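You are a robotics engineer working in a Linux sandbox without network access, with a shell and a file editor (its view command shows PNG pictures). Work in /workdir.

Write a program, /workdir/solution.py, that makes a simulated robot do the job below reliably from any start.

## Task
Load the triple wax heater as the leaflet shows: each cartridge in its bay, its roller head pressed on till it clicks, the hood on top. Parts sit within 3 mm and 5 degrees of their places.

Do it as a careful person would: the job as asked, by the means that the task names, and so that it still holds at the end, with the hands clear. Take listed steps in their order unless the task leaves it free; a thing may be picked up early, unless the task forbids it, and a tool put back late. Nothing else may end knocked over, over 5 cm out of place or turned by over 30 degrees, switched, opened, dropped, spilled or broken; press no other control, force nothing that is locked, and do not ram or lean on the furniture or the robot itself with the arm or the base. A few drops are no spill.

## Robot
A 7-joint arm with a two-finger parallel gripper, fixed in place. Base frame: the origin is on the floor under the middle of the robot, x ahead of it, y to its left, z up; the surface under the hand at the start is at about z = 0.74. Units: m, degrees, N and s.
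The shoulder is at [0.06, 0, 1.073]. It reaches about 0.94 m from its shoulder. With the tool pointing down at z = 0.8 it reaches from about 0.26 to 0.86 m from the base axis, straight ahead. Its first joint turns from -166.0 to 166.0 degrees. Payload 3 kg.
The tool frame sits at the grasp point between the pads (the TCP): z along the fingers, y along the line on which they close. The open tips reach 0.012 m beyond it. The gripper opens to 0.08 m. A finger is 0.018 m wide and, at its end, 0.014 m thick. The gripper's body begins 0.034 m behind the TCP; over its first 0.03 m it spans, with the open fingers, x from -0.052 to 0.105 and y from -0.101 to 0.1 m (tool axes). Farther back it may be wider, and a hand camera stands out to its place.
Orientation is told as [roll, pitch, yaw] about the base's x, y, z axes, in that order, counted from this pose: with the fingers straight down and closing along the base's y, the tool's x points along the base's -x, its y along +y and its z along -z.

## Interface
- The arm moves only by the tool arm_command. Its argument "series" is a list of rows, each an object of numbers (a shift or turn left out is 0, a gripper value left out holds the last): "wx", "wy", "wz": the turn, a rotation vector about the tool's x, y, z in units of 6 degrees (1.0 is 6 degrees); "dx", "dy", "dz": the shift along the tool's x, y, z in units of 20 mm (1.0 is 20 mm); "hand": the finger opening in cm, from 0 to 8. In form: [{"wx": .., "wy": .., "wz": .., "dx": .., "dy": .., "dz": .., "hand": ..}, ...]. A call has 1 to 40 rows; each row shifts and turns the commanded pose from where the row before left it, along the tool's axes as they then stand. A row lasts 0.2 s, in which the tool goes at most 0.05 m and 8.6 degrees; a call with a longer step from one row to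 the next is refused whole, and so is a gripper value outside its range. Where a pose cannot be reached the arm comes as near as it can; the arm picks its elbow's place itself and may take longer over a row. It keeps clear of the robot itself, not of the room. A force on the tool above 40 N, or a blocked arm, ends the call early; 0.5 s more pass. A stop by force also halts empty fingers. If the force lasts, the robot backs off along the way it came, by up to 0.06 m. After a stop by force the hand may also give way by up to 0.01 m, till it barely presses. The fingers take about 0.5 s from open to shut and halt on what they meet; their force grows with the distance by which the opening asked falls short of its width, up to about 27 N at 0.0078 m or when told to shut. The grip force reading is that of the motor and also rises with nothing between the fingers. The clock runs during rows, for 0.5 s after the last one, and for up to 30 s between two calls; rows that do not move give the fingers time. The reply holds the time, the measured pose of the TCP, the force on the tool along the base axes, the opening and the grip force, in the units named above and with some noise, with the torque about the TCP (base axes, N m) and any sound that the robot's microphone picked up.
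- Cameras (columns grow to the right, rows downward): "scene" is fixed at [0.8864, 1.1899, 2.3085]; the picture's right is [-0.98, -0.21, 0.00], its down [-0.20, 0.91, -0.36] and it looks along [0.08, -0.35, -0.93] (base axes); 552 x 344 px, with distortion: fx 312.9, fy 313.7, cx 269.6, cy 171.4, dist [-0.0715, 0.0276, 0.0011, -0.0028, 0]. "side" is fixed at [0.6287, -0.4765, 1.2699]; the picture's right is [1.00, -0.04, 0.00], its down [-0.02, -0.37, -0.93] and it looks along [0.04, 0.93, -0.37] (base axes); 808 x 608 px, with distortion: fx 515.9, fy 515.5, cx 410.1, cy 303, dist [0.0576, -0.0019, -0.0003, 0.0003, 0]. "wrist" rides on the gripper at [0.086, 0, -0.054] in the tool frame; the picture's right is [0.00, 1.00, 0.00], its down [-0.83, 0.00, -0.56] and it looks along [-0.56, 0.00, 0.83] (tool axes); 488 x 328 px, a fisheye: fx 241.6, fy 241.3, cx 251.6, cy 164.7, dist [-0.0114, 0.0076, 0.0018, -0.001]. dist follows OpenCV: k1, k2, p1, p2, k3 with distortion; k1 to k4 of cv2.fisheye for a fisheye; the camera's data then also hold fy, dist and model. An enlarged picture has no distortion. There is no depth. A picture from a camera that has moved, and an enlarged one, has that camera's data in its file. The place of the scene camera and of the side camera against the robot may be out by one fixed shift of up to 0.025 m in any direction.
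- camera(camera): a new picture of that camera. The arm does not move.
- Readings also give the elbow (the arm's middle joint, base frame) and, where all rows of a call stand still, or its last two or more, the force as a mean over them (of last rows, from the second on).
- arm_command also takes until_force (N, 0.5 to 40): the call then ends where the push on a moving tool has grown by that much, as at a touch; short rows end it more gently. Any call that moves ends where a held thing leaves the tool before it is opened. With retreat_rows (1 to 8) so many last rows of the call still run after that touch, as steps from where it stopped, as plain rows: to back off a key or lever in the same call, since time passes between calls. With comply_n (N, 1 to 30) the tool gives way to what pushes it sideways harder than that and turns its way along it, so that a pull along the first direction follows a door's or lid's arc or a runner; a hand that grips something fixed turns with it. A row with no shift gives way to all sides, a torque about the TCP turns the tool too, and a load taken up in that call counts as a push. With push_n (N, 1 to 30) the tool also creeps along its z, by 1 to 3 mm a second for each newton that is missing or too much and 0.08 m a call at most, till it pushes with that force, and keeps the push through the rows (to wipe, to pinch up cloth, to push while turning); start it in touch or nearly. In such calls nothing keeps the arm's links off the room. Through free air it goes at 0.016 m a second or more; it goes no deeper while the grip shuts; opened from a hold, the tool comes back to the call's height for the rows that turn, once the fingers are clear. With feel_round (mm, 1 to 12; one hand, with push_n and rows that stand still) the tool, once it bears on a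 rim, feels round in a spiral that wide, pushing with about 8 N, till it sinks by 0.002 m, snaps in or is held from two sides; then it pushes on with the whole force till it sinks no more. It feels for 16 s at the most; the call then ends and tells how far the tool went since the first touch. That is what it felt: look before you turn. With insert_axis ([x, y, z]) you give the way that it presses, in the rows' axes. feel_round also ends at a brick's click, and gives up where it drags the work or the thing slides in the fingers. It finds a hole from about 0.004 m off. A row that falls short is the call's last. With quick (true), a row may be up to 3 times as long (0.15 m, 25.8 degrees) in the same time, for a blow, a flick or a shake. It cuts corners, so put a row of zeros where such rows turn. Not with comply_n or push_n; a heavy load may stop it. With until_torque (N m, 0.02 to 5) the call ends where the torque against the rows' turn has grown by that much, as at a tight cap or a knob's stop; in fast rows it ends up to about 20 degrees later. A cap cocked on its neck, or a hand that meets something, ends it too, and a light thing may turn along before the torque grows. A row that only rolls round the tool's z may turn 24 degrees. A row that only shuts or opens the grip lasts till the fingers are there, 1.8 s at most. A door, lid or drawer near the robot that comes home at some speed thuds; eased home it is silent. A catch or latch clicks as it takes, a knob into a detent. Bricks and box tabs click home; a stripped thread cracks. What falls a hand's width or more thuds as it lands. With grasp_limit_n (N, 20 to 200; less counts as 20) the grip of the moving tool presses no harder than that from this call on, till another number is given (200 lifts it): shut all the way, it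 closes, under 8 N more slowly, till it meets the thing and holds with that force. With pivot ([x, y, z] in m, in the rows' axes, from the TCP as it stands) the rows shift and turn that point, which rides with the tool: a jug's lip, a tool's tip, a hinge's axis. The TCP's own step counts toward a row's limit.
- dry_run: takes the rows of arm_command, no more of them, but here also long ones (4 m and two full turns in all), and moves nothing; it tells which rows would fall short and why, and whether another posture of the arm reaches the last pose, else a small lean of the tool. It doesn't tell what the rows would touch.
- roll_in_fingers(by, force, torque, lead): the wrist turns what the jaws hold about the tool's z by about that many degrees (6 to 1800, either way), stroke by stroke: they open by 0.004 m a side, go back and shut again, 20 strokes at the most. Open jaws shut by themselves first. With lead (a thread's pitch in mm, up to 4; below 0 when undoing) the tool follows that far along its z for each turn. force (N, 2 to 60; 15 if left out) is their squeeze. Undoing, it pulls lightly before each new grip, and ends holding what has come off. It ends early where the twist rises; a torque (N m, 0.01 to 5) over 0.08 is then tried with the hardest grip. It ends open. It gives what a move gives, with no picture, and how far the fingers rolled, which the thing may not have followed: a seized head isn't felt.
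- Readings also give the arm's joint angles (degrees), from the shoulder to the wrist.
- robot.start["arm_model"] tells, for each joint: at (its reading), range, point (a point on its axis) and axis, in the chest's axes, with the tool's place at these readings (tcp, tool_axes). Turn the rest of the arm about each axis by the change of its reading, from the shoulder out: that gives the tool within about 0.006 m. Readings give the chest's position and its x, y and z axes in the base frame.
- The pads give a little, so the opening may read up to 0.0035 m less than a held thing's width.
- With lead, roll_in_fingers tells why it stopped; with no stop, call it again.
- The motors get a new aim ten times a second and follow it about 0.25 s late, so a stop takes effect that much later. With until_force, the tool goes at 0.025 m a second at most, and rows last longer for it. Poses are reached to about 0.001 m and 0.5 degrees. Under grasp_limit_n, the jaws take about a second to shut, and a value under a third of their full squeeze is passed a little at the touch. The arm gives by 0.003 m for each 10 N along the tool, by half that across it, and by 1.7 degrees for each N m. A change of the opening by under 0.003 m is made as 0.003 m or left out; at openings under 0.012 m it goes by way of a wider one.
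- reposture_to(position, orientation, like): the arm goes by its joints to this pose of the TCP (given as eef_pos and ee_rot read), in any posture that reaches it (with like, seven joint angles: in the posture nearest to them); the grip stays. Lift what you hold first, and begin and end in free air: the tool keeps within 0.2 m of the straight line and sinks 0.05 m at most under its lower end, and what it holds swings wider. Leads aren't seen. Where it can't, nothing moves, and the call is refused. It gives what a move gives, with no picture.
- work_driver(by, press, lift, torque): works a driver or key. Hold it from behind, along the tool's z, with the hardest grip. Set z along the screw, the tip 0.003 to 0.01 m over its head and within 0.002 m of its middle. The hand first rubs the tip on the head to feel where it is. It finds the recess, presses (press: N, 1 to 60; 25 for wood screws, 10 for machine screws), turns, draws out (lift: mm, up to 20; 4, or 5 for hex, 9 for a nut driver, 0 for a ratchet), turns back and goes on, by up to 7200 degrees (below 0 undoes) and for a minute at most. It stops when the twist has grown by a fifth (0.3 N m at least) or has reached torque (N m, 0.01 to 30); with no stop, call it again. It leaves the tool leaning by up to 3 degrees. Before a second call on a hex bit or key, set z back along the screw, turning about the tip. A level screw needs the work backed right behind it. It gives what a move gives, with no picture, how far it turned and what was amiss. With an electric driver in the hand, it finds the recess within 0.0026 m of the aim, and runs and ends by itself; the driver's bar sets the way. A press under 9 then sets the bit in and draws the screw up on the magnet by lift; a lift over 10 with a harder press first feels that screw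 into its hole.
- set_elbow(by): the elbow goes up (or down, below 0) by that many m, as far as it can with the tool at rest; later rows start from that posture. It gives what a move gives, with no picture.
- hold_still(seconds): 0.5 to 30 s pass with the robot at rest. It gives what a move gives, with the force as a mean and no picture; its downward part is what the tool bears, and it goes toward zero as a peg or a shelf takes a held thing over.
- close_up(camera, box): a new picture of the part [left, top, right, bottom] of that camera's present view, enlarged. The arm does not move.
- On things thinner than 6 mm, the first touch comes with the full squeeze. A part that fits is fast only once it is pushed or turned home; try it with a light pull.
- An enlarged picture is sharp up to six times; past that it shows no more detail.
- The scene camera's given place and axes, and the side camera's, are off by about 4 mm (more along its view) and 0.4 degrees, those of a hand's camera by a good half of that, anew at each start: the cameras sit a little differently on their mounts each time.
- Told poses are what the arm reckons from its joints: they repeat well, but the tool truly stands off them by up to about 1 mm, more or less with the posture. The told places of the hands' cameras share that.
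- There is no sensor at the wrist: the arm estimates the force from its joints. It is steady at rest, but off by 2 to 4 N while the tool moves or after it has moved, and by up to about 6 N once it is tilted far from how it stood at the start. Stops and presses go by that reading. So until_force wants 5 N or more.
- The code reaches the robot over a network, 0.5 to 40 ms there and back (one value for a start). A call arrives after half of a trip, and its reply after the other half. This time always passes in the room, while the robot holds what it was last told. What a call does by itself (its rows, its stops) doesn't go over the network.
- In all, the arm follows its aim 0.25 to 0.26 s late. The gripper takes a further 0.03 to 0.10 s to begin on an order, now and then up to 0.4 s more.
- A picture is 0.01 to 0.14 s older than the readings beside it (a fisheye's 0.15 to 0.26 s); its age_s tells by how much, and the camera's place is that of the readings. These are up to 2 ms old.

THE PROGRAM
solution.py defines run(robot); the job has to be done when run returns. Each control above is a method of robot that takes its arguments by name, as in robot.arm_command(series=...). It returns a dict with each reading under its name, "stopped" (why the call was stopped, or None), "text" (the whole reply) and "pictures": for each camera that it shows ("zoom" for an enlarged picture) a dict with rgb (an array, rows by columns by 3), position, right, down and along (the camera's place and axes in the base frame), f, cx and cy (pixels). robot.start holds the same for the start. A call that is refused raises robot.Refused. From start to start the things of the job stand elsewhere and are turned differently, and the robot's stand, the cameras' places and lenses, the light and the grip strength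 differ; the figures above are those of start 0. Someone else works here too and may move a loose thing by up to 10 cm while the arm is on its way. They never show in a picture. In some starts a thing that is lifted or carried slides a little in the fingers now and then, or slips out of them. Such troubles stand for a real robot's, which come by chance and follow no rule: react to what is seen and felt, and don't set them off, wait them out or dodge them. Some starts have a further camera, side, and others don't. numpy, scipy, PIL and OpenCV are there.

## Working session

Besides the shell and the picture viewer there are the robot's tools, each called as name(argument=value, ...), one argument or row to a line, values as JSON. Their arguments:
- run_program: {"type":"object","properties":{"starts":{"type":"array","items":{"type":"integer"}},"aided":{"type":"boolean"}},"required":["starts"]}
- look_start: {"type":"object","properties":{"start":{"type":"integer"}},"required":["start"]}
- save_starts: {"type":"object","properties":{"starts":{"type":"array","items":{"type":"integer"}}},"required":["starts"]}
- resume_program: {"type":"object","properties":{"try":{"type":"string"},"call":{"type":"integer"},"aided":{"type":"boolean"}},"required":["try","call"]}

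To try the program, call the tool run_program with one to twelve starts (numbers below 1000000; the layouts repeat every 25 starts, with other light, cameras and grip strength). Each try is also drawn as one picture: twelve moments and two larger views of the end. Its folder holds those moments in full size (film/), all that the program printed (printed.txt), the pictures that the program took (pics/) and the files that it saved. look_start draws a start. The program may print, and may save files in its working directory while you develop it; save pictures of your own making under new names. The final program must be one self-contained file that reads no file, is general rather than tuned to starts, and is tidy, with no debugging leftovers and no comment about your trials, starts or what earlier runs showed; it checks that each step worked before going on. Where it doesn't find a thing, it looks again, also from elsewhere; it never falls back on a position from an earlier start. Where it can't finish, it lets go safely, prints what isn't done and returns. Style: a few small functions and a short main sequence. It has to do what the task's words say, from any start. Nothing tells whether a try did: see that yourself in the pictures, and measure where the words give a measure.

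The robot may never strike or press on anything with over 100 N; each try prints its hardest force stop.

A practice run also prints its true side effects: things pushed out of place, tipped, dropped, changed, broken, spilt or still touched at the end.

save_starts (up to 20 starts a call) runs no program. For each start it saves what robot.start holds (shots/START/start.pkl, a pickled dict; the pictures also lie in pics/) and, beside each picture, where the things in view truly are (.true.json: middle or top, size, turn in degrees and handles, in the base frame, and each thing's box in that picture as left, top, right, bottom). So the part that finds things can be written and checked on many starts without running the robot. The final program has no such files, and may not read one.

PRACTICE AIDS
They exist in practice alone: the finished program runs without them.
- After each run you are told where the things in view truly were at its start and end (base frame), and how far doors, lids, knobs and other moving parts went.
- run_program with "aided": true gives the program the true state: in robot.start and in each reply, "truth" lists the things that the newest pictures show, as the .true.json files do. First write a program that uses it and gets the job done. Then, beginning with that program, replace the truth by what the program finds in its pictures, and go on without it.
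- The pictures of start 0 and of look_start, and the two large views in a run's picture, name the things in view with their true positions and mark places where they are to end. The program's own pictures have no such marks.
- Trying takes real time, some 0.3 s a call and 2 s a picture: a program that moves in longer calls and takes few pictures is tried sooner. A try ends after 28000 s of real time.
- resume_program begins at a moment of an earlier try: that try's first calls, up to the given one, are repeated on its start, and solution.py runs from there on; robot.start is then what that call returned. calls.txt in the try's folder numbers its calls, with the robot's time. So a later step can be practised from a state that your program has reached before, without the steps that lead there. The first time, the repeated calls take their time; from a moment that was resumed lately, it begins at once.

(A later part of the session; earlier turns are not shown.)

run_program(
  starts=[0,1,2,3,4,5,6,7,8,9,10,11],
  aided=true,
)

```text
start 0: the program ran to its end; ended at 11 s after 26 calls; force stops 0; side effects: none; picture: runs/010_start0/film.png
truly, at the start (base frame, m): triple wax heater middle [0.414, 0.416, 0.782], turned -37.0 degrees; honey wax cartridge middle [0.272, 0.661, 0.803], turned -45.0 degrees; rose wax cartridge middle [0.192, 0.577, 0.752], turned -59.0 degrees; aloe wax cartridge middle [0.09, 0.796, 0.752], turned 34.0 degrees; clear hood middle [0.789, 0.278, 0.797], turned 2.0 degrees; wide roller head middle [0.639, 0.166, 0.751], turned 142.0 degrees; narrow roller head middle [0.537, 0.28, 0.757], turned -163.0 degrees; medium roller head middle [0.59, 0.347, 0.76], turned -30.0 degrees; cartridge board middle [0.272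, 0.661, 0.752], turned -45.0 degrees
truly, at the end (base frame, m): triple wax heater middle [0.414, 0.416, 0.782], turned -37.0 degrees; honey wax cartridge middle [0.272, 0.661, 0.803], turned -45.0 degrees; rose wax cartridge middle [0.192, 0.577, 0.752], turned -59.0 degrees; aloe wax cartridge middle [0.09, 0.796, 0.752], turned 34.0 degrees; clear hood middle [0.789, 0.278, 0.797], turned 2.0 degrees; wide roller head middle [0.639, 0.166, 0.751], turned 142.0 degrees; narrow roller head middle [0.537, 0.28, 0.757], turned -163.0 degrees; medium roller head middle [0.59, 0.347, 0.76], turned -30.0 degrees; roller head board middle [0.668, 0.279, 0.744], turned -45.0 degrees

start 1: the program ran to its end; ended at 11 s after 26 calls; force stops 0; side effects: none; picture: runs/010_start1/film.png
truly, at the start (base frame, m): triple wax heater middle [0.417, 0.488, 0.782], turned -45.0 degrees; honey wax cartridge middle [0.245, 0.655, 0.794], turned -168.0 degrees; rose wax cartridge middle [0.402, 0.755, 0.752], turned 123.0 degrees; aloe wax cartridge middle [0.128, 0.716, 0.752], turned 134.0 degrees; clear hood middle [0.697, 0.378, 0.797], turned -45.0 degrees; wide roller head middle [0.671, 0.219, 0.757], turned -167.0 degrees; narrow roller head middle [0.522, 0.355, 0.755], turned 30.0 degrees; medium roller head middle [0.559, 0.317, 0.755], turned -81.0 degrees; cartridge board middle [0.272, 0.732, 0.752], turned -45.0 degrees
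truly, at the end (base frame, m): triple wax heater middle [0.417, 0.488, 0.782], turned -45.0 degrees; honey wax cartridge middle [0.245, 0.655, 0.794], turned -168.0 degrees; rose wax cartridge middle [0.402, 0.755, 0.752], turned 123.0 degrees; aloe wax cartridge middle [0.128, 0.716, 0.752], turned 134.0 degrees; clear hood middle [0.697, 0.378, 0.797], turned -45.0 degrees; wide roller head middle [0.671, 0.219, 0.757], turned -167.0 degrees; narrow roller head middle [0.522, 0.355, 0.755], turned 30.0 degrees; medium roller head middle [0.559, 0.317, 0.755], turned -81.0 degrees

start 2: the program ran to its end; ended at 11 s after 24 calls; force stops 0; side effects: none; picture: runs/010_start2/film.png
truly, at the start (base frame, m): triple wax heater middle [0.575, 0.111, 0.782], turned -117.0 degrees; honey wax cartridge middle [0.61, 0.375, 0.803], turned -90.0 degrees; rose wax cartridge middle [0.538, 0.346, 0.794], turned -63.0 degrees; aloe wax cartridge middle [0.502, 0.45, 0.752], turned 110.0 degrees; clear hood middle [0.659, -0.277, 0.797], turned -88.0 degrees; wide roller head middle [0.544, -0.287, 0.76], turned -80.0 degrees; narrow roller head middle [0.592, -0.057, 0.761], turned -100.0 degrees; medium roller head middle [0.544, -0.162, 0.76], turned -166.0 degrees; roller head board middle [0.62, -0.175, 0.744], turned -90.0 degrees
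truly, at the end (base frame, m): triple wax heater middle [0.575, 0.111, 0.782], turned -117.0 degrees; honey wax cartridge middle [0.61, 0.375, 0.803], turned -90.0 degrees; rose wax cartridge middle [0.538, 0.346, 0.794], turned -63.0 degrees; aloe wax cartridge middle [0.502, 0.45, 0.752], turned 110.0 degrees; clear hood middle [0.659, -0.277, 0.797], turned -88.0 degrees; wide roller head middle [0.544, -0.287, 0.76], turned -80.0 degrees; narrow roller head middle [0.592, -0.057, 0.761], turned -100.0 degrees; medium roller head middle [0.544, -0.162, 0.76], turned -166.0 degrees; roller head board middle [0.62, -0.175, 0.744], turned -90.0 degrees

start 3: the program ran to its end; ended at 11 s after 26 calls; force stops 0; side effects: none; picture: runs/010_start3/film.png
truly, at the start (base frame, m): triple wax heater middle [0.335, 0.556, 0.782], turned -32.0 degrees; honey wax cartridge middle [0.201, 0.803, 0.803], turned -45.0 degrees; rose wax cartridge middle [0.161, 0.67, 0.768], turned 50.0 degrees; aloe wax cartridge middle [0.123, 0.78, 0.794], turned 124.0 degrees; clear hood middle [0.715, 0.427, 0.797], turned -103.0 degrees; wide roller head middle [0.626, 0.294, 0.76], turned -91.0 degrees; narrow roller head middle [0.487, 0.385, 0.755], turned 39.0 degrees; medium roller head middle [0.551, 0.364, 0.76], turned 52.0 degrees
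truly, at the end (base frame, m): triple wax heater middle [0.335, 0.556, 0.782], turned -32.0 degrees; honey wax cartridge middle [0.201, 0.803, 0.803], turned -45.0 degrees; rose wax cartridge middle [0.161, 0.67, 0.768], turned 50.0 degrees; aloe wax cartridge middle [0.123, 0.78, 0.794], turned 124.0 degrees; clear hood middle [0.715, 0.427, 0.797], turned -103.0 degrees; wide roller head middle [0.626, 0.294, 0.76], turned -91.0 degrees; narrow roller head middle [0.487, 0.385, 0.755], turned 39.0 degrees; medium roller head middle [0.551, 0.364, 0.76], turned 52.0 degrees

start 4: the program ran to its end; ended at 12 s after 26 calls; force stops 0; side effects: none; picture: runs/010_start4/film.png
truly, at the start (base frame, m): triple wax heater middle [0.309, 0.517, 0.782], turned -41.0 degrees; honey wax cartridge middle [0.133, 0.632, 0.752], turned -15.0 degrees; rose wax cartridge middle [0.227, 0.706, 0.803], turned -45.0 degrees; aloe wax cartridge middle [0.035, 0.781, 0.794], turned 96.0 degrees; clear hood middle [0.688, 0.387, 0.792], turned -58.0 degrees; wide roller head middle [0.564, 0.278, 0.76], turned -132.0 degrees; narrow roller head middle [0.44, 0.379, 0.757], turned -149.0 degrees; medium roller head middle [0.492, 0.316, 0.754], turned 105.0 degrees; roller head board middle [0.562, 0.385, 0.744], turned -45.0 degrees
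truly, at the end (base frame, m): triple wax heater middle [0.309, 0.517, 0.782], turned -41.0 degrees; honey wax cartridge middle [0.133, 0.632, 0.752], turned -15.0 degrees; rose wax cartridge middle [0.227, 0.706, 0.803], turned -45.0 degrees; aloe wax cartridge middle [0.035, 0.781, 0.794], turned 96.0 degrees; clear hood middle [0.688, 0.387, 0.792], turned -58.0 degrees; wide roller head middle [0.564, 0.278, 0.76], turned -132.0 degrees; narrow roller head middle [0.44, 0.379, 0.757], turned -149.0 degrees; medium roller head middle [0.492, 0.316, 0.754], turned 105.0 degrees; roller head board middle [0.562, 0.385, 0.744], turned -45.0 degrees

start 5: the program ran to its end; ended at 13 s after 27 calls; force stops 0; side effects: none; picture: runs/010_start5/film.png
truly, at the start (base frame, m): triple wax heater middle [0.556, 0.169, 0.782], turned 174.0 degrees; honey wax cartridge middle [0.527, 0.381, 0.794], turned 25.0 degrees; rose wax cartridge middle [0.645, 0.39, 0.803], turned 1.0 degrees; aloe wax cartridge middle [0.525, 0.547, 0.794], turned -157.0 degrees; clear hood middle [0.66, -0.125, 0.797], turned -90.0 degrees; wide roller head middle [0.522, -0.216, 0.753], turned -90.0 degrees; narrow roller head middle [0.578, 0.027, 0.752], turned -155.0 degrees; medium roller head middle [0.55, -0.104, 0.76], turned 104.0 degrees; roller head board middle [0.62, -0.125, 0.744], turned -90.0 degrees
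truly, at the end (base frame, m): triple wax heater middle [0.556, 0.169, 0.782], turned 174.0 degrees; honey wax cartridge middle [0.527, 0.381, 0.794], turned 25.0 degrees; rose wax cartridge middle [0.645, 0.39, 0.803], turned 1.0 degrees; aloe wax cartridge middle [0.525, 0.547, 0.794], turned -157.0 degrees; clear hood middle [0.66, -0.125, 0.797], turned -90.0 degrees; wide roller head middle [0.522, -0.216, 0.753], turned -90.0 degrees; narrow roller head middle [0.578, 0.027, 0.752], turned -155.0 degrees; medium roller head middle [0.55, -0.104, 0.76], turned 104.0 degrees; roller head board middle [0.62, -0.125, 0.744], turned -90.0 degrees

start 6: the program ran to its end; ended at 11 s after 26 calls; force stops 0; side effects: none; picture: runs/010_start6/film.png
truly, at the start (base frame, m): triple wax heater middle [0.573, -0.024, 0.782], turned -38.0 degrees; honey wax cartridge middle [0.61, 0.275, 0.803], turned -90.0 degrees; rose wax cartridge middle [0.637, 0.157, 0.803], turned -146.0 degrees; aloe wax cartridge middle [0.527, 0.393, 0.794], turned -4.0 degrees; clear hood middle [0.66, -0.275, 0.797], turned -90.0 degrees; wide roller head middle [0.547, -0.386, 0.76], turned -163.0 degrees; narrow roller head middle [0.572, -0.189, 0.766], turned -90.0 degrees; medium roller head middle [0.589, -0.252, 0.76], turned -114.0 degrees
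truly, at the end (base frame, m): triple wax heater middle [0.573, -0.024, 0.782], turned -38.0 degrees; honey wax cartridge middle [0.61, 0.275, 0.803], turned -90.0 degrees; rose wax cartridge middle [0.637, 0.157, 0.803], turned -146.0 degrees; aloe wax cartridge middle [0.527, 0.393, 0.794], turned -4.0 degrees; clear hood middle [0.66, -0.275, 0.797], turned -90.0 degrees; wide roller head middle [0.547, -0.386, 0.76], turned -163.0 degrees; narrow roller head middle [0.572, -0.189, 0.766], turned -90.0 degrees; medium roller head middle [0.589, -0.252, 0.76], turned -114.0 degrees; roller head board middle [0.62, -0.275, 0.744], turned -90.0 degrees

start 7: the program ran to its end; ended at 11 s after 26 calls; force stops 0; side effects: none; picture: runs/010_start7/film.png
truly, at the start (base frame, m): triple wax heater middle [0.448, 0.448, 0.782], turned -40.0 degrees; honey wax cartridge middle [0.299, 0.596, 0.794], turned -41.0 degrees; rose wax cartridge middle [0.368, 0.636, 0.803], turned -45.0 degrees; aloe wax cartridge middle [0.141, 0.631, 0.794], turned 20.0 degrees; clear hood middle [0.785, 0.291, 0.797], turned -30.0 degrees; wide roller head middle [0.712, 0.179, 0.757], turned -35.0 degrees; narrow roller head middle [0.588, 0.286, 0.751], turned 118.0 degrees; medium roller head middle [0.67, 0.281, 0.766], turned -45.0 degrees; roller head board middle [0.704, 0.315, 0.744], turned -45.0 degrees
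truly, at the end (base frame, m): triple wax heater middle [0.448, 0.448, 0.782], turned -40.0 degrees; honey wax cartridge middle [0.299, 0.596, 0.794], turned -41.0 degrees; rose wax cartridge middle [0.368, 0.636, 0.803], turned -45.0 degrees; aloe wax cartridge middle [0.141, 0.631, 0.794], turned 20.0 degrees; clear hood middle [0.785, 0.291, 0.797], turned -30.0 degrees; wide roller head middle [0.712, 0.179, 0.757], turned -35.0 degrees; narrow roller head middle [0.588, 0.286, 0.751], turned 118.0 degrees; medium roller head middle [0.67, 0.281, 0.766], turned -45.0 degrees

start 8: the program ran to its end; ended at 11 s after 26 calls; force stops 0; side effects: none; picture: runs/010_start8/film.png
truly, at the start (base frame, m): triple wax heater middle [0.285, 0.566, 0.782], turned -86.0 degrees; honey wax cartridge middle [0.152, 0.671, 0.794], turned 79.0 degrees; rose wax cartridge middle [0.192, 0.742, 0.803], turned -45.0 degrees; aloe wax cartridge middle [0.07, 0.717, 0.752], turned -176.0 degrees; clear hood middle [0.628, 0.375, 0.797], turned -44.0 degrees; wide roller head middle [0.578, 0.328, 0.76], turned -150.0 degrees; narrow roller head middle [0.439, 0.427, 0.761], turned -152.0 degrees; medium roller head middle [0.472, 0.378, 0.76], turned -123.0 degrees
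truly, at the end (base frame, m): triple wax heater middle [0.285, 0.566, 0.782], turned -86.0 degrees; honey wax cartridge middle [0.152, 0.671, 0.794], turned 79.0 degrees; rose wax cartridge middle [0.192, 0.742, 0.803], turned -45.0 degrees; aloe wax cartridge middle [0.07, 0.717, 0.752], turned -176.0 degrees; clear hood middle [0.628, 0.375, 0.797], turned -44.0 degrees; wide roller head middle [0.578, 0.328, 0.76], turned -150.0 degrees; narrow roller head middle [0.439, 0.427, 0.761], turned -152.0 degrees; medium roller head middle [0.472, 0.378, 0.76], turned -123.0 degrees; roller head board middle [0.527, 0.421, 0.744], turned -45.0 degrees

start 9: the program ran to its end; ended at 12 s after 26 calls; force stops 0; side effects: none; picture: runs/010_start9/film.png
truly, at the start (base frame, m): triple wax heater middle [0.372, 0.453, 0.782], turned -51.0 degrees; honey wax cartridge middle [0.237, 0.697, 0.803], turned -45.0 degrees; rose wax cartridge middle [0.296, 0.589, 0.803], turned 39.0 degrees; aloe wax cartridge middle [0.128, 0.693, 0.794], turned -70.0 degrees; clear hood middle [0.769, 0.314, 0.792], turned -54.0 degrees; wide roller head middle [0.645, 0.175, 0.757], turned -7.0 degrees; narrow roller head middle [0.569, 0.34, 0.761], turned -73.0 degrees; medium roller head middle [0.548, 0.244, 0.753], turned -8.0 degrees; roller head board middle [0.633, 0.315, 0.744], turned -45.0 degrees
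truly, at the end (base frame, m): triple wax heater middle [0.372, 0.453, 0.782], turned -51.0 degrees; honey wax cartridge middle [0.237, 0.697, 0.803], turned -45.0 degrees; rose wax cartridge middle [0.296, 0.589, 0.803], turned 39.0 degrees; aloe wax cartridge middle [0.128, 0.693, 0.794], turned -70.0 degrees; clear hood middle [0.769, 0.314, 0.792], turned -54.0 degrees; wide roller head middle [0.645, 0.175, 0.757], turned -7.0 degrees; narrow roller head middle [0.569, 0.34, 0.761], turned -73.0 degrees; medium roller head middle [0.548, 0.244, 0.753], turned -8.0 degrees; roller head board middle [0.633, 0.315, 0.744], turned -45.0 degrees

start 10: the program ran to its end; ended at 11 s after 26 calls; force stops 0; side effects: none; picture: runs/010_start10/film.png
truly, at the start (base frame, m): triple wax heater middle [0.414, 0.589, 0.782], turned 32.0 degrees; honey wax cartridge middle [0.272, 0.803, 0.803], turned -45.0 degrees; rose wax cartridge middle [0.194, 0.741, 0.752], turned -94.0 degrees; aloe wax cartridge middle [0.142, 0.83, 0.794], turned -164.0 degrees; clear hood middle [0.772, 0.365, 0.797], turned 126.0 degrees; wide roller head middle [0.667, 0.282, 0.753], turned 119.0 degrees; narrow roller head middle [0.594, 0.464, 0.761], turned -65.0 degrees; medium roller head middle [0.574, 0.375, 0.751], turned 134.0 degrees
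truly, at the end (base frame, m): triple wax heater middle [0.414, 0.589, 0.782], turned 32.0 degrees; honey wax cartridge middle [0.272, 0.803, 0.803], turned -45.0 degrees; rose wax cartridge middle [0.194, 0.741, 0.752], turned -94.0 degrees; aloe wax cartridge middle [0.142, 0.83, 0.794], turned -164.0 degrees; clear hood middle [0.772, 0.365, 0.797], turned 126.0 degrees; wide roller head middle [0.667, 0.282, 0.753], turned 119.0 degrees; narrow roller head middle [0.594, 0.464, 0.761], turned -65.0 degrees; medium roller head middle [0.574, 0.375, 0.751], turned 134.0 degrees

start 11: the program ran to its end; ended at 11 s after 27 calls; force stops 0; side effects: none; picture: runs/010_start11/film.png
truly, at the start (base frame, m): triple wax heater middle [0.466, 0.541, 0.782], turned 180.0 degrees; honey wax cartridge middle [0.308, 0.767, 0.803], turned -45.0 degrees; rose wax cartridge middle [0.387, 0.684, 0.803], turned -50.0 degrees; aloe wax cartridge middle [0.233, 0.75, 0.794], turned 115.0 degrees; clear hood middle [0.832, 0.356, 0.796], turned 149.0 degrees; wide roller head middle [0.726, 0.33, 0.76], turned 110.0 degrees; narrow roller head middle [0.546, 0.401, 0.753], turned -66.0 degrees; medium roller head middle [0.627, 0.332, 0.757], turned -168.0 degrees; cartridge board middle [0.307, 0.767, 0.752], turned -45.0 degrees
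truly, at the end (base frame, m): triple wax heater middle [0.466, 0.541, 0.782], turned 180.0 degrees; honey wax cartridge middle [0.308, 0.767, 0.803], turned -45.0 degrees; rose wax cartridge middle [0.387, 0.684, 0.803], turned -50.0 degrees; aloe wax cartridge middle [0.233, 0.75, 0.794], turned 115.0 degrees; clear hood middle [0.832, 0.356, 0.796], turned 149.0 degrees; wide roller head middle [0.726, 0.33, 0.76], turned 110.0 degrees; narrow roller head middle [0.546, 0.401, 0.753], turned -66.0 degrees; medium roller head middle [0.627, 0.332, 0.757], turned -168.0 degrees
```

```bash
cd /workdir; ls; cat solution.py
```

```text
az.py
explib.py
kin.py
m1.py
m2.py
m3.py
meas.py
mo.py
mont.py
pics
runs
shots
sidecam.pkl
solution.py
start0
tab.py
v
import numpy as np, pickle, time
from scipy.spatial.transform import Rotation as Rot
R0=np.diag([-1.,1,-1])
def rv(v): return Rot.from_rotvec(v).as_matrix()
def Rz(a): return rv([0,0,np.radians(a)])
def Ry(a): return rv([0,np.radians(a),0])
def Rx(a): return rv([np.radians(a),0,0])
def pose(r): return np.array(r['eef_pos']), Rot.from_euler('xyz',r['ee_rot'],degrees=True).as_matrix()@R0
def rows(p,R,p1,R1,v=0.045,w=8.0,hand=None):
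    d=Rot.from_matrix(R.T@R1).as_rotvec(); n=int(max(1,np.ceil(max(np.linalg.norm(p1-p)/v,np.degrees(np.linalg.norm(d))/w))))
    out=[]
    for i in range(n):
        Ri=R@rv(d*i/n); s=Ri.T@(p1-p)/n/0.02; t=np.degrees(d)/n/6
        r=dict(dx=s[0],dy=s[1],dz=s[2],wx=t[0],wy=t[1],wz=t[2])
        if hand is not None: r['hand']=hand
        out.append({k:float(x) for k,x in r.items()})
    return out
class A:
    def __init__(s,robot): s.robot=robot; s.r=robot.start; s.log=[]
    def go(s,p1,R1=None,hand=None,v=0.045,w=8.0,**kw):
        p,R=pose(s.r); R1=R if R1 is None else R1; p1=np.array(p1,float)
        rr=rows(p,R,p1,R1,v,w,hand)
        for i in range(0,len(rr),40):
            t=time.time(); s.r=s.robot.arm_command(series=rr[i:i+40],**kw)
        p,R=pose(s.r)
        print('go',np.round(p1,4),'err',np.round((p-p1)*1e3,1),np.round(np.degrees(Rot.from_matrix(R@R1.T).as_rotvec()),1),s.r['stopped'],s.r['joint angles'],s.r['force'],s.r['grip_width'],'t %.1f %.1f'%(s.r['clock'],time.time()-t))
        return s.r
    def hand(s,cm,**kw):
        s.r=s.robot.arm_command(series=[{'hand':cm}],**kw); print('hand',s.r['grip_width'],s.r['gripper_force'],s.r['force']); return s.r
    def pic(s,cam='wrist',box=None,tag=''):
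        t=time.time()
        r=s.robot.camera(camera=cam) if box is None else s.robot.close_up(camera=cam,box=[int(b) for b in box])
        P=list(r['pictures'].values())[0]
        s.log.append(dict(pic=P,tag=tag,r={k:v for k,v in s.r.items() if k!='pictures'},truth=r.get('truth'),cam=cam))
        print('pic',len(s.log),tag,'%.1f'%(time.time()-t))
        return P
    def save(s): pickle.dump(s.log,open('log.pkl','wb'))
CAM=np.array([0.086,0,-0.054]); AL=np.array([-0.5632,0,0.8263])
def lookpose(target,dist,yaw,tilt):
    R=Rz(yaw)@R0@Ry(tilt)
    return np.array(target)-R@(CAM+AL*dist),R
import cv2
def run(robot):
    a=A(robot); P=robot.start['pictures']['scene']
    im=cv2.GaussianBlur(P['rgb'],(0,0),1.5).astype(float)+4
    m=(im[...,1]>1.06*im[...,0])&(im[...,1]>1.02*im[...,2])
    v,u=np.mgrid[:m.shape[0],:m.shape[1]]
    d=((u-P['cx'])/P['f'])[...,None]*P['right']+((v-P['cy'])/P['f'])[...,None]*P['down']+P['along']
    X=P['position']+d*((0.74-P['position'][2])/d[...,2:])
    m&=np.hypot(X[...,0],X[...,1])<1.2
    n,l,st,c=cv2.connectedComponentsWithStats(m.astype(np.uint8)); k=1+st[1:,4].argmax()
    c=X[l==k].mean(0); az0=np.degrees(np.arctan2(c[1],c[0]-.06))
    import io,contextlib
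    T={t['name']:t for t in robot.start['truth']}
    with contextlib.redirect_stdout(io.StringIO()):
      for da in (35,0,-35):
        az=az0+da; R=Rz(az)@R0@Ry(8); p=np.array([0.06,0,1.15])+Rz(az)[:,0]*0.5
        a.go(p,R); robot.hold_still(seconds=0.5); W=a.pic('wrist',None,'survey')
        for n,t in T.items():
            if 'board' in n or 'leaflet' in n: continue
            q=np.c_[W['right'],W['down'],W['along']].T@(np.array(t['centre'])-W['position']); th=np.arctan2(np.hypot(q[0],q[1]),q[2])
            u=np.array([W['cx'],W['cy']])+W['f']*th*q[:2]/np.hypot(q[0],q[1]); k=max(30,W['f']*(np.linalg.norm(t['size'])/2+0.025)/np.linalg.norm(q))
            if th<np.radians(50) and 15<u[1]<290: a.pic('wrist',[max(0,u[0]-k),max(0,u[1]-k),min(488,u[0]+k),min(328,u[1]+k)],n)
    a.save()
```

```bash
cd /workdir; cat meas.py; cat kin.py; cat mo.py; cat m2.py
```

```text
import numpy as np, cv2, pickle
from scipy.spatial.transform import Rotation as Rot
from scipy.optimize import least_squares
from mo import mont
def rv(v): return Rot.from_rotvec(v).as_matrix()
def frame(R=np.eye(3),p=(0,0,0)):
    T=np.eye(4); T[:3,:3]=R; T[:3,3]=p; return T
def turn(ax,a): return frame(rv(np.eye(3)['xyz'.index(ax)]*np.radians(a)))
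def shift(x=0,y=0,z=0): return frame(p=(x,y,z))
def ap(T,P): return P@T[:3,:3].T+T[:3,3]
def tw(x): return frame(rv(x[3:6]),x[:3])
def unit(v): return v/np.linalg.norm(v,axis=-1,keepdims=True)
def rect(l,w,z,x=0,y=0): return np.array([[x+a*l/2,y+b*w/2,z] for a,b in((1,1),(-1,1),(-1,-1),(1,-1))])
class Piece:
    def __init__(s,A,B,r=0,smooth=False):
        n=len(A); s.r=r; s.V=np.vstack([A,B]); c=s.V.mean(0); i=np.arange(n); j=(i+1)%n
        N=unit(np.vstack([np.cross(A[j]-A[i],B[i]-A[i]),np.cross(A[1]-A[0],A[2]-A[0]),np.cross(B[1]-B[0],B[2]-B[0])]))
        Q=np.vstack([A,A[0],B[0]]); N*=np.sign(((Q-c)*N).sum(1))[:,None]; s.N=N; s.d=(N*Q).sum(1)
        s.a=np.vstack([A,B,A]); s.b=np.vstack([A[j],B[j],B]); s.f=np.r_[np.c_[i,i*0+n],np.c_[i,i*0+n+1],np.c_[i,i-1 + n*(i==0)]]
        s.crease=np.r_[np.ones(2*n,bool),np.full(n,not smooth)]&(r==0)
    def blocks(s,eye,P,eps=0.0004):
        a=s.N@eye-s.d-s.r*0.55+eps; b=(P-eye)@s.N.T
        with np.errstate(divide='ignore',invalid='ignore'): t=-a/b
        lo=np.where(b<0,t,0).max(1); hi=np.where(b>0,t,1).min(1)
        return lo<np.minimum(hi,1)
def box(l,w,z0,z1,r=0,x=0,y=0): return Piece(rect(l-2*r,w-2*r,z0+r,x,y),rect(l-2*r,w-2*r,z1-r,x,y),r)
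def ring(r,n=16): a=np.arange(n)*2*np.pi/n; return r*np.cos(a),r*np.sin(a)
def cylx(r,l,z):
    c,s=ring(r); return Piece(np.c_[c*0-l/2,c,s+z],np.c_[c*0+l/2,c,s+z],0,True)
def cylz(r,z0,z1,rr=0):
    c,s=ring(r-rr); return Piece(np.c_[c,s,c*0+z0+rr],np.c_[c,s,c*0+z1-rr],rr,True)
def mark(P,n): return [(P[i],P[(i+1)%4],np.array(n,float)) for i in range(4)]
class View:
    def __init__(s,P):
        s.rgb=P['rgb']; C=np.c_[P['right'],P['down'],P['along']]; s.T0=frame(Rot.from_matrix(C).as_matrix(),P['position']); s.f=P['f']; s.c=np.array([P['cx'],P['cy']])
        s.lab=cv2.GaussianBlur(cv2.cvtColor(s.rgb.astype(np.float32)/255,cv2.COLOR_RGB2Lab),(0,0),0.8)*np.float32([1,1.5,1.5])
def proj(v,Q): return Q[:,:2]/Q[:,2:]*v.f+v.c
def samples(model,eye,K=10):
    pieces,marks=model; fr=((np.arange(K)+0.5)/K*0.9+0.05)[None,:,None]; Ps=[];Ds=[];oks=[];own=[]
    for k,p in enumerate(pieces):
        fc=p.N@eye>p.d+p.r; sil=fc[p.f[:,0]]!=fc[p.f[:,1]]; ok=sil|(fc[p.f].all(1)&p.crease)
        D=unit(p.b-p.a); m=unit(np.cross(D,p.a-eye)); m*=np.sign((m*p.N[p.f].sum(1)).sum(1)+1e-12)[:,None]
        P=p.a[:,None]+(p.b-p.a)[:,None]*fr+(m*p.r)[:,None]
        L=np.linalg.norm(p.b-p.a,axis=1); keep=np.ones((len(L),K),bool); keep[L<0.006]=np.arange(K)==K//2
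        Ps.append(P.reshape(-1,3)); Ds.append(np.repeat(D,K,0)); oks.append((ok[:,None]&keep).ravel()); own+= [k]*(len(D)*K)
    for a,b,n in marks:
        Ps.append(a+(b-a)*fr[0]); Ds.append(np.tile(unit(b-a),(K,1))); oks.append(np.full(K,unit(eye-a)@n>0.15)); own+=[-1]*K
    return np.vstack(Ps),np.vstack(Ds),np.concatenate(oks),np.array(own)
def visible(model,eye):
    P,D,ok,own=samples(model,eye)
    for k,p in enumerate(model[0]): ok&=~(p.blocks(eye,P)&(own!=k))
    return P,D,ok
def measure(v,M,model,reach):
    eye=np.linalg.inv(M)[:3,3]; P,D,ok=visible(model,eye); idx=np.nonzero(ok)[0]
    u=proj(v,ap(M,P[idx])); t=unit(proj(v,ap(M,P[idx]+D[idx]*1e-4))-u); n=np.c_[-t[:,1],t[:,0]]
    s=np.arange(-reach-1,reach+1.01,0.5)
    prof=0
    for o in(-2,0,2):
        X=(u[:,None]+n[:,None]*s[None,:,None]+t[:,None]*o).astype(np.float32); prof=prof+cv2.remap(v.lab,X[...,0],X[...,1],cv2.INTER_LINEAR,borderMode=cv2.BORDER_REPLICATE)/3
    g=np.linalg.norm(prof[:,2:]-prof[:,:-2],axis=2); s=s[1:-1]
    pk=(g[:,1:-1]>=g[:,2:])&(g[:,1:-1]>g[:,:-2]); sc=np.where(pk,np.minimum(g[:,1:-1],8)*np.exp(-(s[1:-1]/reach)**2),0); j=sc.argmax(1)+1; r=np.arange(len(j))
    a,b,c=g[r,j-1],g[r,j],g[r,j+1]; off=s[j]+0.25*(a-c)/np.minimum(a-2*b+c,-1e-6)
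    good=(sc.max(1)>1.2)&(u>3).all(1)&(u<np.array(v.rgb.shape[1::-1])-3).all(1)
    return idx[good],(u+n*off[:,None])[good],n[good]
def fit(items,make,par,free,reaches=(14,10,6,4,3,3),cam=np.zeros(6),camfree=False,perview=0.0005):
    """items: list of dict(T,views,kind)"""
    par=dict(par); nv=sum(len(it['views']) for it in items); dv=np.zeros((nv,6)); cam=cam.copy()
    for step,reach in enumerate(reaches):
        fr=free if step>=2 else []
        obs=[]; k=0
        for it in items:
            for v in it['views']:
                M=np.linalg.inv(v.T0@tw(cam)@tw(dv[k]))@it['T']; obs.append(measure(v,M,make(par,it['kind']),reach)); k+=1
        def unpack(x):
            p=dict(par); p.update({n:par[n]+x[i] for i,n in enumerate(fr)}); x=x[len(fr):]*1e-3
            return p,[it['T']@tw(x[6*i:6*i+6]*[1,1,1,20,20,20]) for i,it in enumerate(items)],cam+x[6*len(items):6*len(items)+6]*camfree,dv+x[6*len(items)+6:].reshape(nv,6)
        def res(x):
            p,Ts,c,d=unpack(x); out=[]; k=0
            for it,T in zip(items,Ts):
                model=make(p,it['kind'])
                for v in it['views']:
                    M=np.linalg.inv(v.T0@tw(c)@tw(d[k]))@T; idx,u,n=obs[k]; k+=1
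                    P=samples(model,np.linalg.inv(M)[:3,3])[0][idx]; e=((proj(v,ap(M,P))-u)*n).sum(1); sg=reach/5
                    out.append(np.sign(e)*np.sqrt(np.log1p((e/sg)**2))*0.7)
            out.append((d/[perview,perview,perview,.001,.001,.001]).ravel()); out.append(c/[.002,.002,.002,.004,.004,.004]); out.append(x[:len(fr)]*0.3)
            return np.concatenate(out)
        r=least_squares(res,np.zeros(len(fr)+6*len(items)+6+6*nv),max_nfev=6,diff_step=None,x_scale=1.0)
        par,Ts,cam,dv=unpack(r.x)
        for it,T in zip(items,Ts): it['T']=T
    ims=[];k=0
    for it in items:
        for v in it['views']:
            M=np.linalg.inv(v.T0@tw(cam)@tw(dv[k]))@it['T']; k+=1; ims.append(draw(v,M,make(par,it['kind'])))
        print(it['kind'],np.round(it['T'][:3,3],4),np.round(Rot.from_matrix(it['T'][:3,:3]).as_euler('ZXY',degrees=True),1))
    print({n:round(par[n],2) for n in free},'cam',np.round(cam*[1e3,1e3,1e3,57.3,57.3,57.3],2),'cost',r.cost/len(r.fun)); print('dv rms',np.round(dv.std(0)*[1e3,1e3,1e3,57.3,57.3,57.3],2))
    return par,ims,cam
def draw(v,M,model):
    P,D,ok=visible(model,np.linalg.inv(M)[:3,3]); im=v.rgb[...,::-1].copy()
    for u in proj(v,ap(M,P[ok])): cv2.circle(im,tuple(int(round(a*16)) for a in u),14,(0,255,255),-1,cv2.LINE_AA,4)
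    return im
class Kin:
    def __init__(s,st):
        m=st['arm_model']; c=np.array(st['chest position']); s.at=np.array(m['at']); s.lim=np.array(m['range']); s.pt=np.array(m['point'])+c; s.ax=np.array(m['axis']); s.ax/=np.linalg.norm(s.ax,axis=1)[:,None]
        s.p=np.array(m['tcp'])+c; s.R=Rot.from_matrix(np.array(m['tool_axes']).T).as_matrix()
    def fk(s,q):
        R=np.eye(3); t=np.zeros(3); A=[];P=[]
        for i in range(7):
            A.append(R@s.ax[i]); P.append(R@s.pt[i]+t); Ri=rv(s.ax[i]*np.radians(q[i]-s.at[i])); t=R@(s.pt[i]-Ri@s.pt[i])+t; R=R@Ri
        p=R@s.p+t; A=np.array(A)
        return p,R@s.R,np.c_[np.cross(A,p-np.array(P)),A].T
    def ik(s,p1,R1,q7=None):
        az=np.degrees(np.arctan2(p1[1],p1[0]-0.06)); best=None
        for q7 in(-170,-80,10,90):
            q0=np.array([az,20,0,110,0,55,q7],float); q=q0.copy()
            for it in range(80):
                p,R,J=s.fk(q); e=np.r_[p1-p,Rot.from_matrix(R1@R.T).as_rotvec()]; Ji=J.T@np.linalg.inv(J@J.T+1e-3*np.eye(6)); n=np.radians(q0-q)*[.3,0,.3,0,.1,0,0]*(it<60)
                d=Ji@e+n-Ji@(J@n); q=np.clip(q+np.degrees(d)/max(1,abs(d).max()/0.4),s.lim[:,0]+3,s.lim[:,1]-3)
            c=np.linalg.norm(e)*1e4+abs(q[2])*.01+abs(q[4])*.01
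            if best is None or c<best[0]: best=(c,q,np.linalg.norm(e))
        return best[1],best[2]
def rep(a,K,p,R):
    p=np.array(p,float); q,e=K.ik(p,R); t=time.time(); c=a.r['clock']
    try: a.r=a.robot.reposture_to(position=list(map(float,p)),orientation=list(map(float,Rot.from_matrix(R@R0).as_euler('xyz',degrees=True))),like=list(map(float,q)))
    except a.robot.Refused as x: print('refused',x,np.round(q),e); return
    pp,RR=pose(a.r); print('rep',np.round(q),'%.4f'%e,'->',a.r['joint angles'],'err',np.round((pp-p)*1e3,1),np.round(np.degrees(Rot.from_matrix(RR@R.T).as_rotvec()),1),'dt %.1f real %.1f'%(a.r['clock']-c,time.time()-t),a.r['stopped'],'fk',np.round((K.fk(a.r['joint angles'])[0]-pp)*1e3,1))
def extra(r):
    x=[l[:90] for l in r["text"].split("\n") if l.split(":")[0] not in("clock","eef_pos","ee_rot","force","torque","gripper_force","grip_width","joint angles","elbow","chest position","chest axes","truth") and not l.startswith(("joints allow","stopped"))]
    if x: print("   ",x)
def truth(a,names):
    r=a.robot.camera(camera='scene')
    for t in r.get('truth',[]):
        if any(n in t['name'] for n in names) and 'leaflet' not in t['name']: print('   T',t['name'],t['centre'],t['yaw'],t['tilt'])
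import sys,pickle,cv2,numpy as np
def mont(ims,cols,out,w=None):
    H=max(i.shape[0] for i in ims); W=max(i.shape[1] for i in ims)
    ims=[cv2.copyMakeBorder(i,0,H-i.shape[0],0,W-i.shape[1],cv2.BORDER_CONSTANT) for i in ims]
    while len(ims)%cols: ims.append(ims[0]*0)
    im=np.vstack([np.hstack(ims[i:i+cols]) for i in range(0,len(ims),cols)])
    if w: im=cv2.resize(im,(w,int(im.shape[0]*w/im.shape[1])),interpolation=cv2.INTER_AREA)
    cv2.imwrite(out,im)
if __name__=='__main__':
    L=pickle.load(open(sys.argv[1],'rb')); idx=eval(sys.argv[2]); cols=int(sys.argv[3])
    ims=[]
    for i in idx:
        im=L[i]['pic']['rgb'][...,::-1].copy(); cv2.putText(im,'%d %s'%(i,L[i]['tag']),(4,16),0,0.55,(0,255,255),1); ims.append(im)
    mont(ims,cols,'v/m.png' if len(sys.argv)<5 else sys.argv[4])
from meas import *
L=pickle.load(open('runs/005_start0/log.pkl','rb')); V=[View(l['pic']) for l in L]
cam=np.array([-1.03,1.31,1.36,-0.14,-0.11,-0.08])/[1e3,1e3,1e3,57.3,57.3,57.3]
def head(p,k):
    p={a:b/1e3 for a,b in p.items()}; w=p[k]
    P=[box(p['L'],p['W'],0,p['h'],p['r']),Piece(rect(p['bl'],p['bw'],p['h']),rect(w+p['tl'],p['tw'],p['h2'])),cylx(p['rr'],w,p['rz'])]
    P+=[box(p['et'],p['ew'],p['h2']-0.002,p['eh'],p['er'],s*(w/2+p['ex'])) for s in(-1,1)]
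    return P,mark(rect(p['sl'],p['sw'],0),(0,0,-1))
par=dict(L=54,W=24,h=15,r=1.5,bl=53,bw=23,tl=5,tw=11,h2=26,rr=4.5,rz=30.5,et=2.5,ew=10,eh=33,er=0.9,ex=1.5,sl=47,sw=18,wide=44,narrow=13,medium=28)
c=shift(0,0,-0.0175)
def best(kind,p,yaw,tilt,views,ys=(0,)):
    B=[]
    for sg in(1,-1):
      for y in ys:
        T=shift(*p)@turn('z',yaw)@turn('y',y)@turn('x',sg*tilt)@c; n=0
        for v in views:
            M=np.linalg.inv(v.T0@tw(cam))@T; idx,u,nn=measure(v,M,head(par,kind),6); n+=len(idx)
        B.append((n,sg,y,T))
    b=max(B,key=lambda b:b[0]); print(kind,[x[:3] for x in B]); return dict(kind=kind,T=b[3],views=views)
items=[best('wide',(0.639,0.166,0.751),142,110,V[11:15]),best('narrow',(0.537,0.28,0.757),-163,103,V[15:19],(-15,-10,10,15)),best('medium',(0.59,0.347,0.76),-30,110,V[19:23])]
par,ims,cam=fit(items,head,par,[k for k in par if k not in('L',)],cam=cam,camfree=True,reaches=(24,16,16,12,8,5,4,3))
mont([ims[i] for i in(0,1,4,5,8,9,10,3)],4,'v/a.png')
def heater(p,k):
    p={a:b/1e3 for a,b in p.items()}
    marks=[]
    for i in(-1,0,1): marks+=mark(rect(p['bl'],p['bw'],p['H'],i*p['pitch']),(0,0,1))
    c=p['cr']-p['r']; a=np.radians(np.arange(4)[:,None]*90+np.array([0,30,60,90])).ravel()
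    O=np.repeat(rect(p['L']-2*p['cr'],p['W']-2*p['cr'],0),4,0)+c*np.c_[np.cos(a),np.sin(a),a*0]
    return [Piece(O+[0,0,p['r']+p['z0']],O+[0,0,p['h']-p['r']],p['r'],True),box(p['fl'],p['fw'],p['h']-0.003,p['H'],p['fr'])],marks
par=dict(bl=56.5,bw=25.5,H=85,pitch=66,cr=16,r=8,L=236,W=80,h=80,fl=208,fw=42,fr=1.5,z0=0)
items=[dict(kind='heater',T=shift(0.414,0.416,0.74)@turn('z',-37.6),views=V[23:27])]
par,ims,cam=fit(items,heater,par,['bl','bw','pitch','cr','r','h','fl','fw','L','W','z0'],cam=cam,camfree=False,reaches=(6,6,6,4,3,3,2),perview=0.0003)
```

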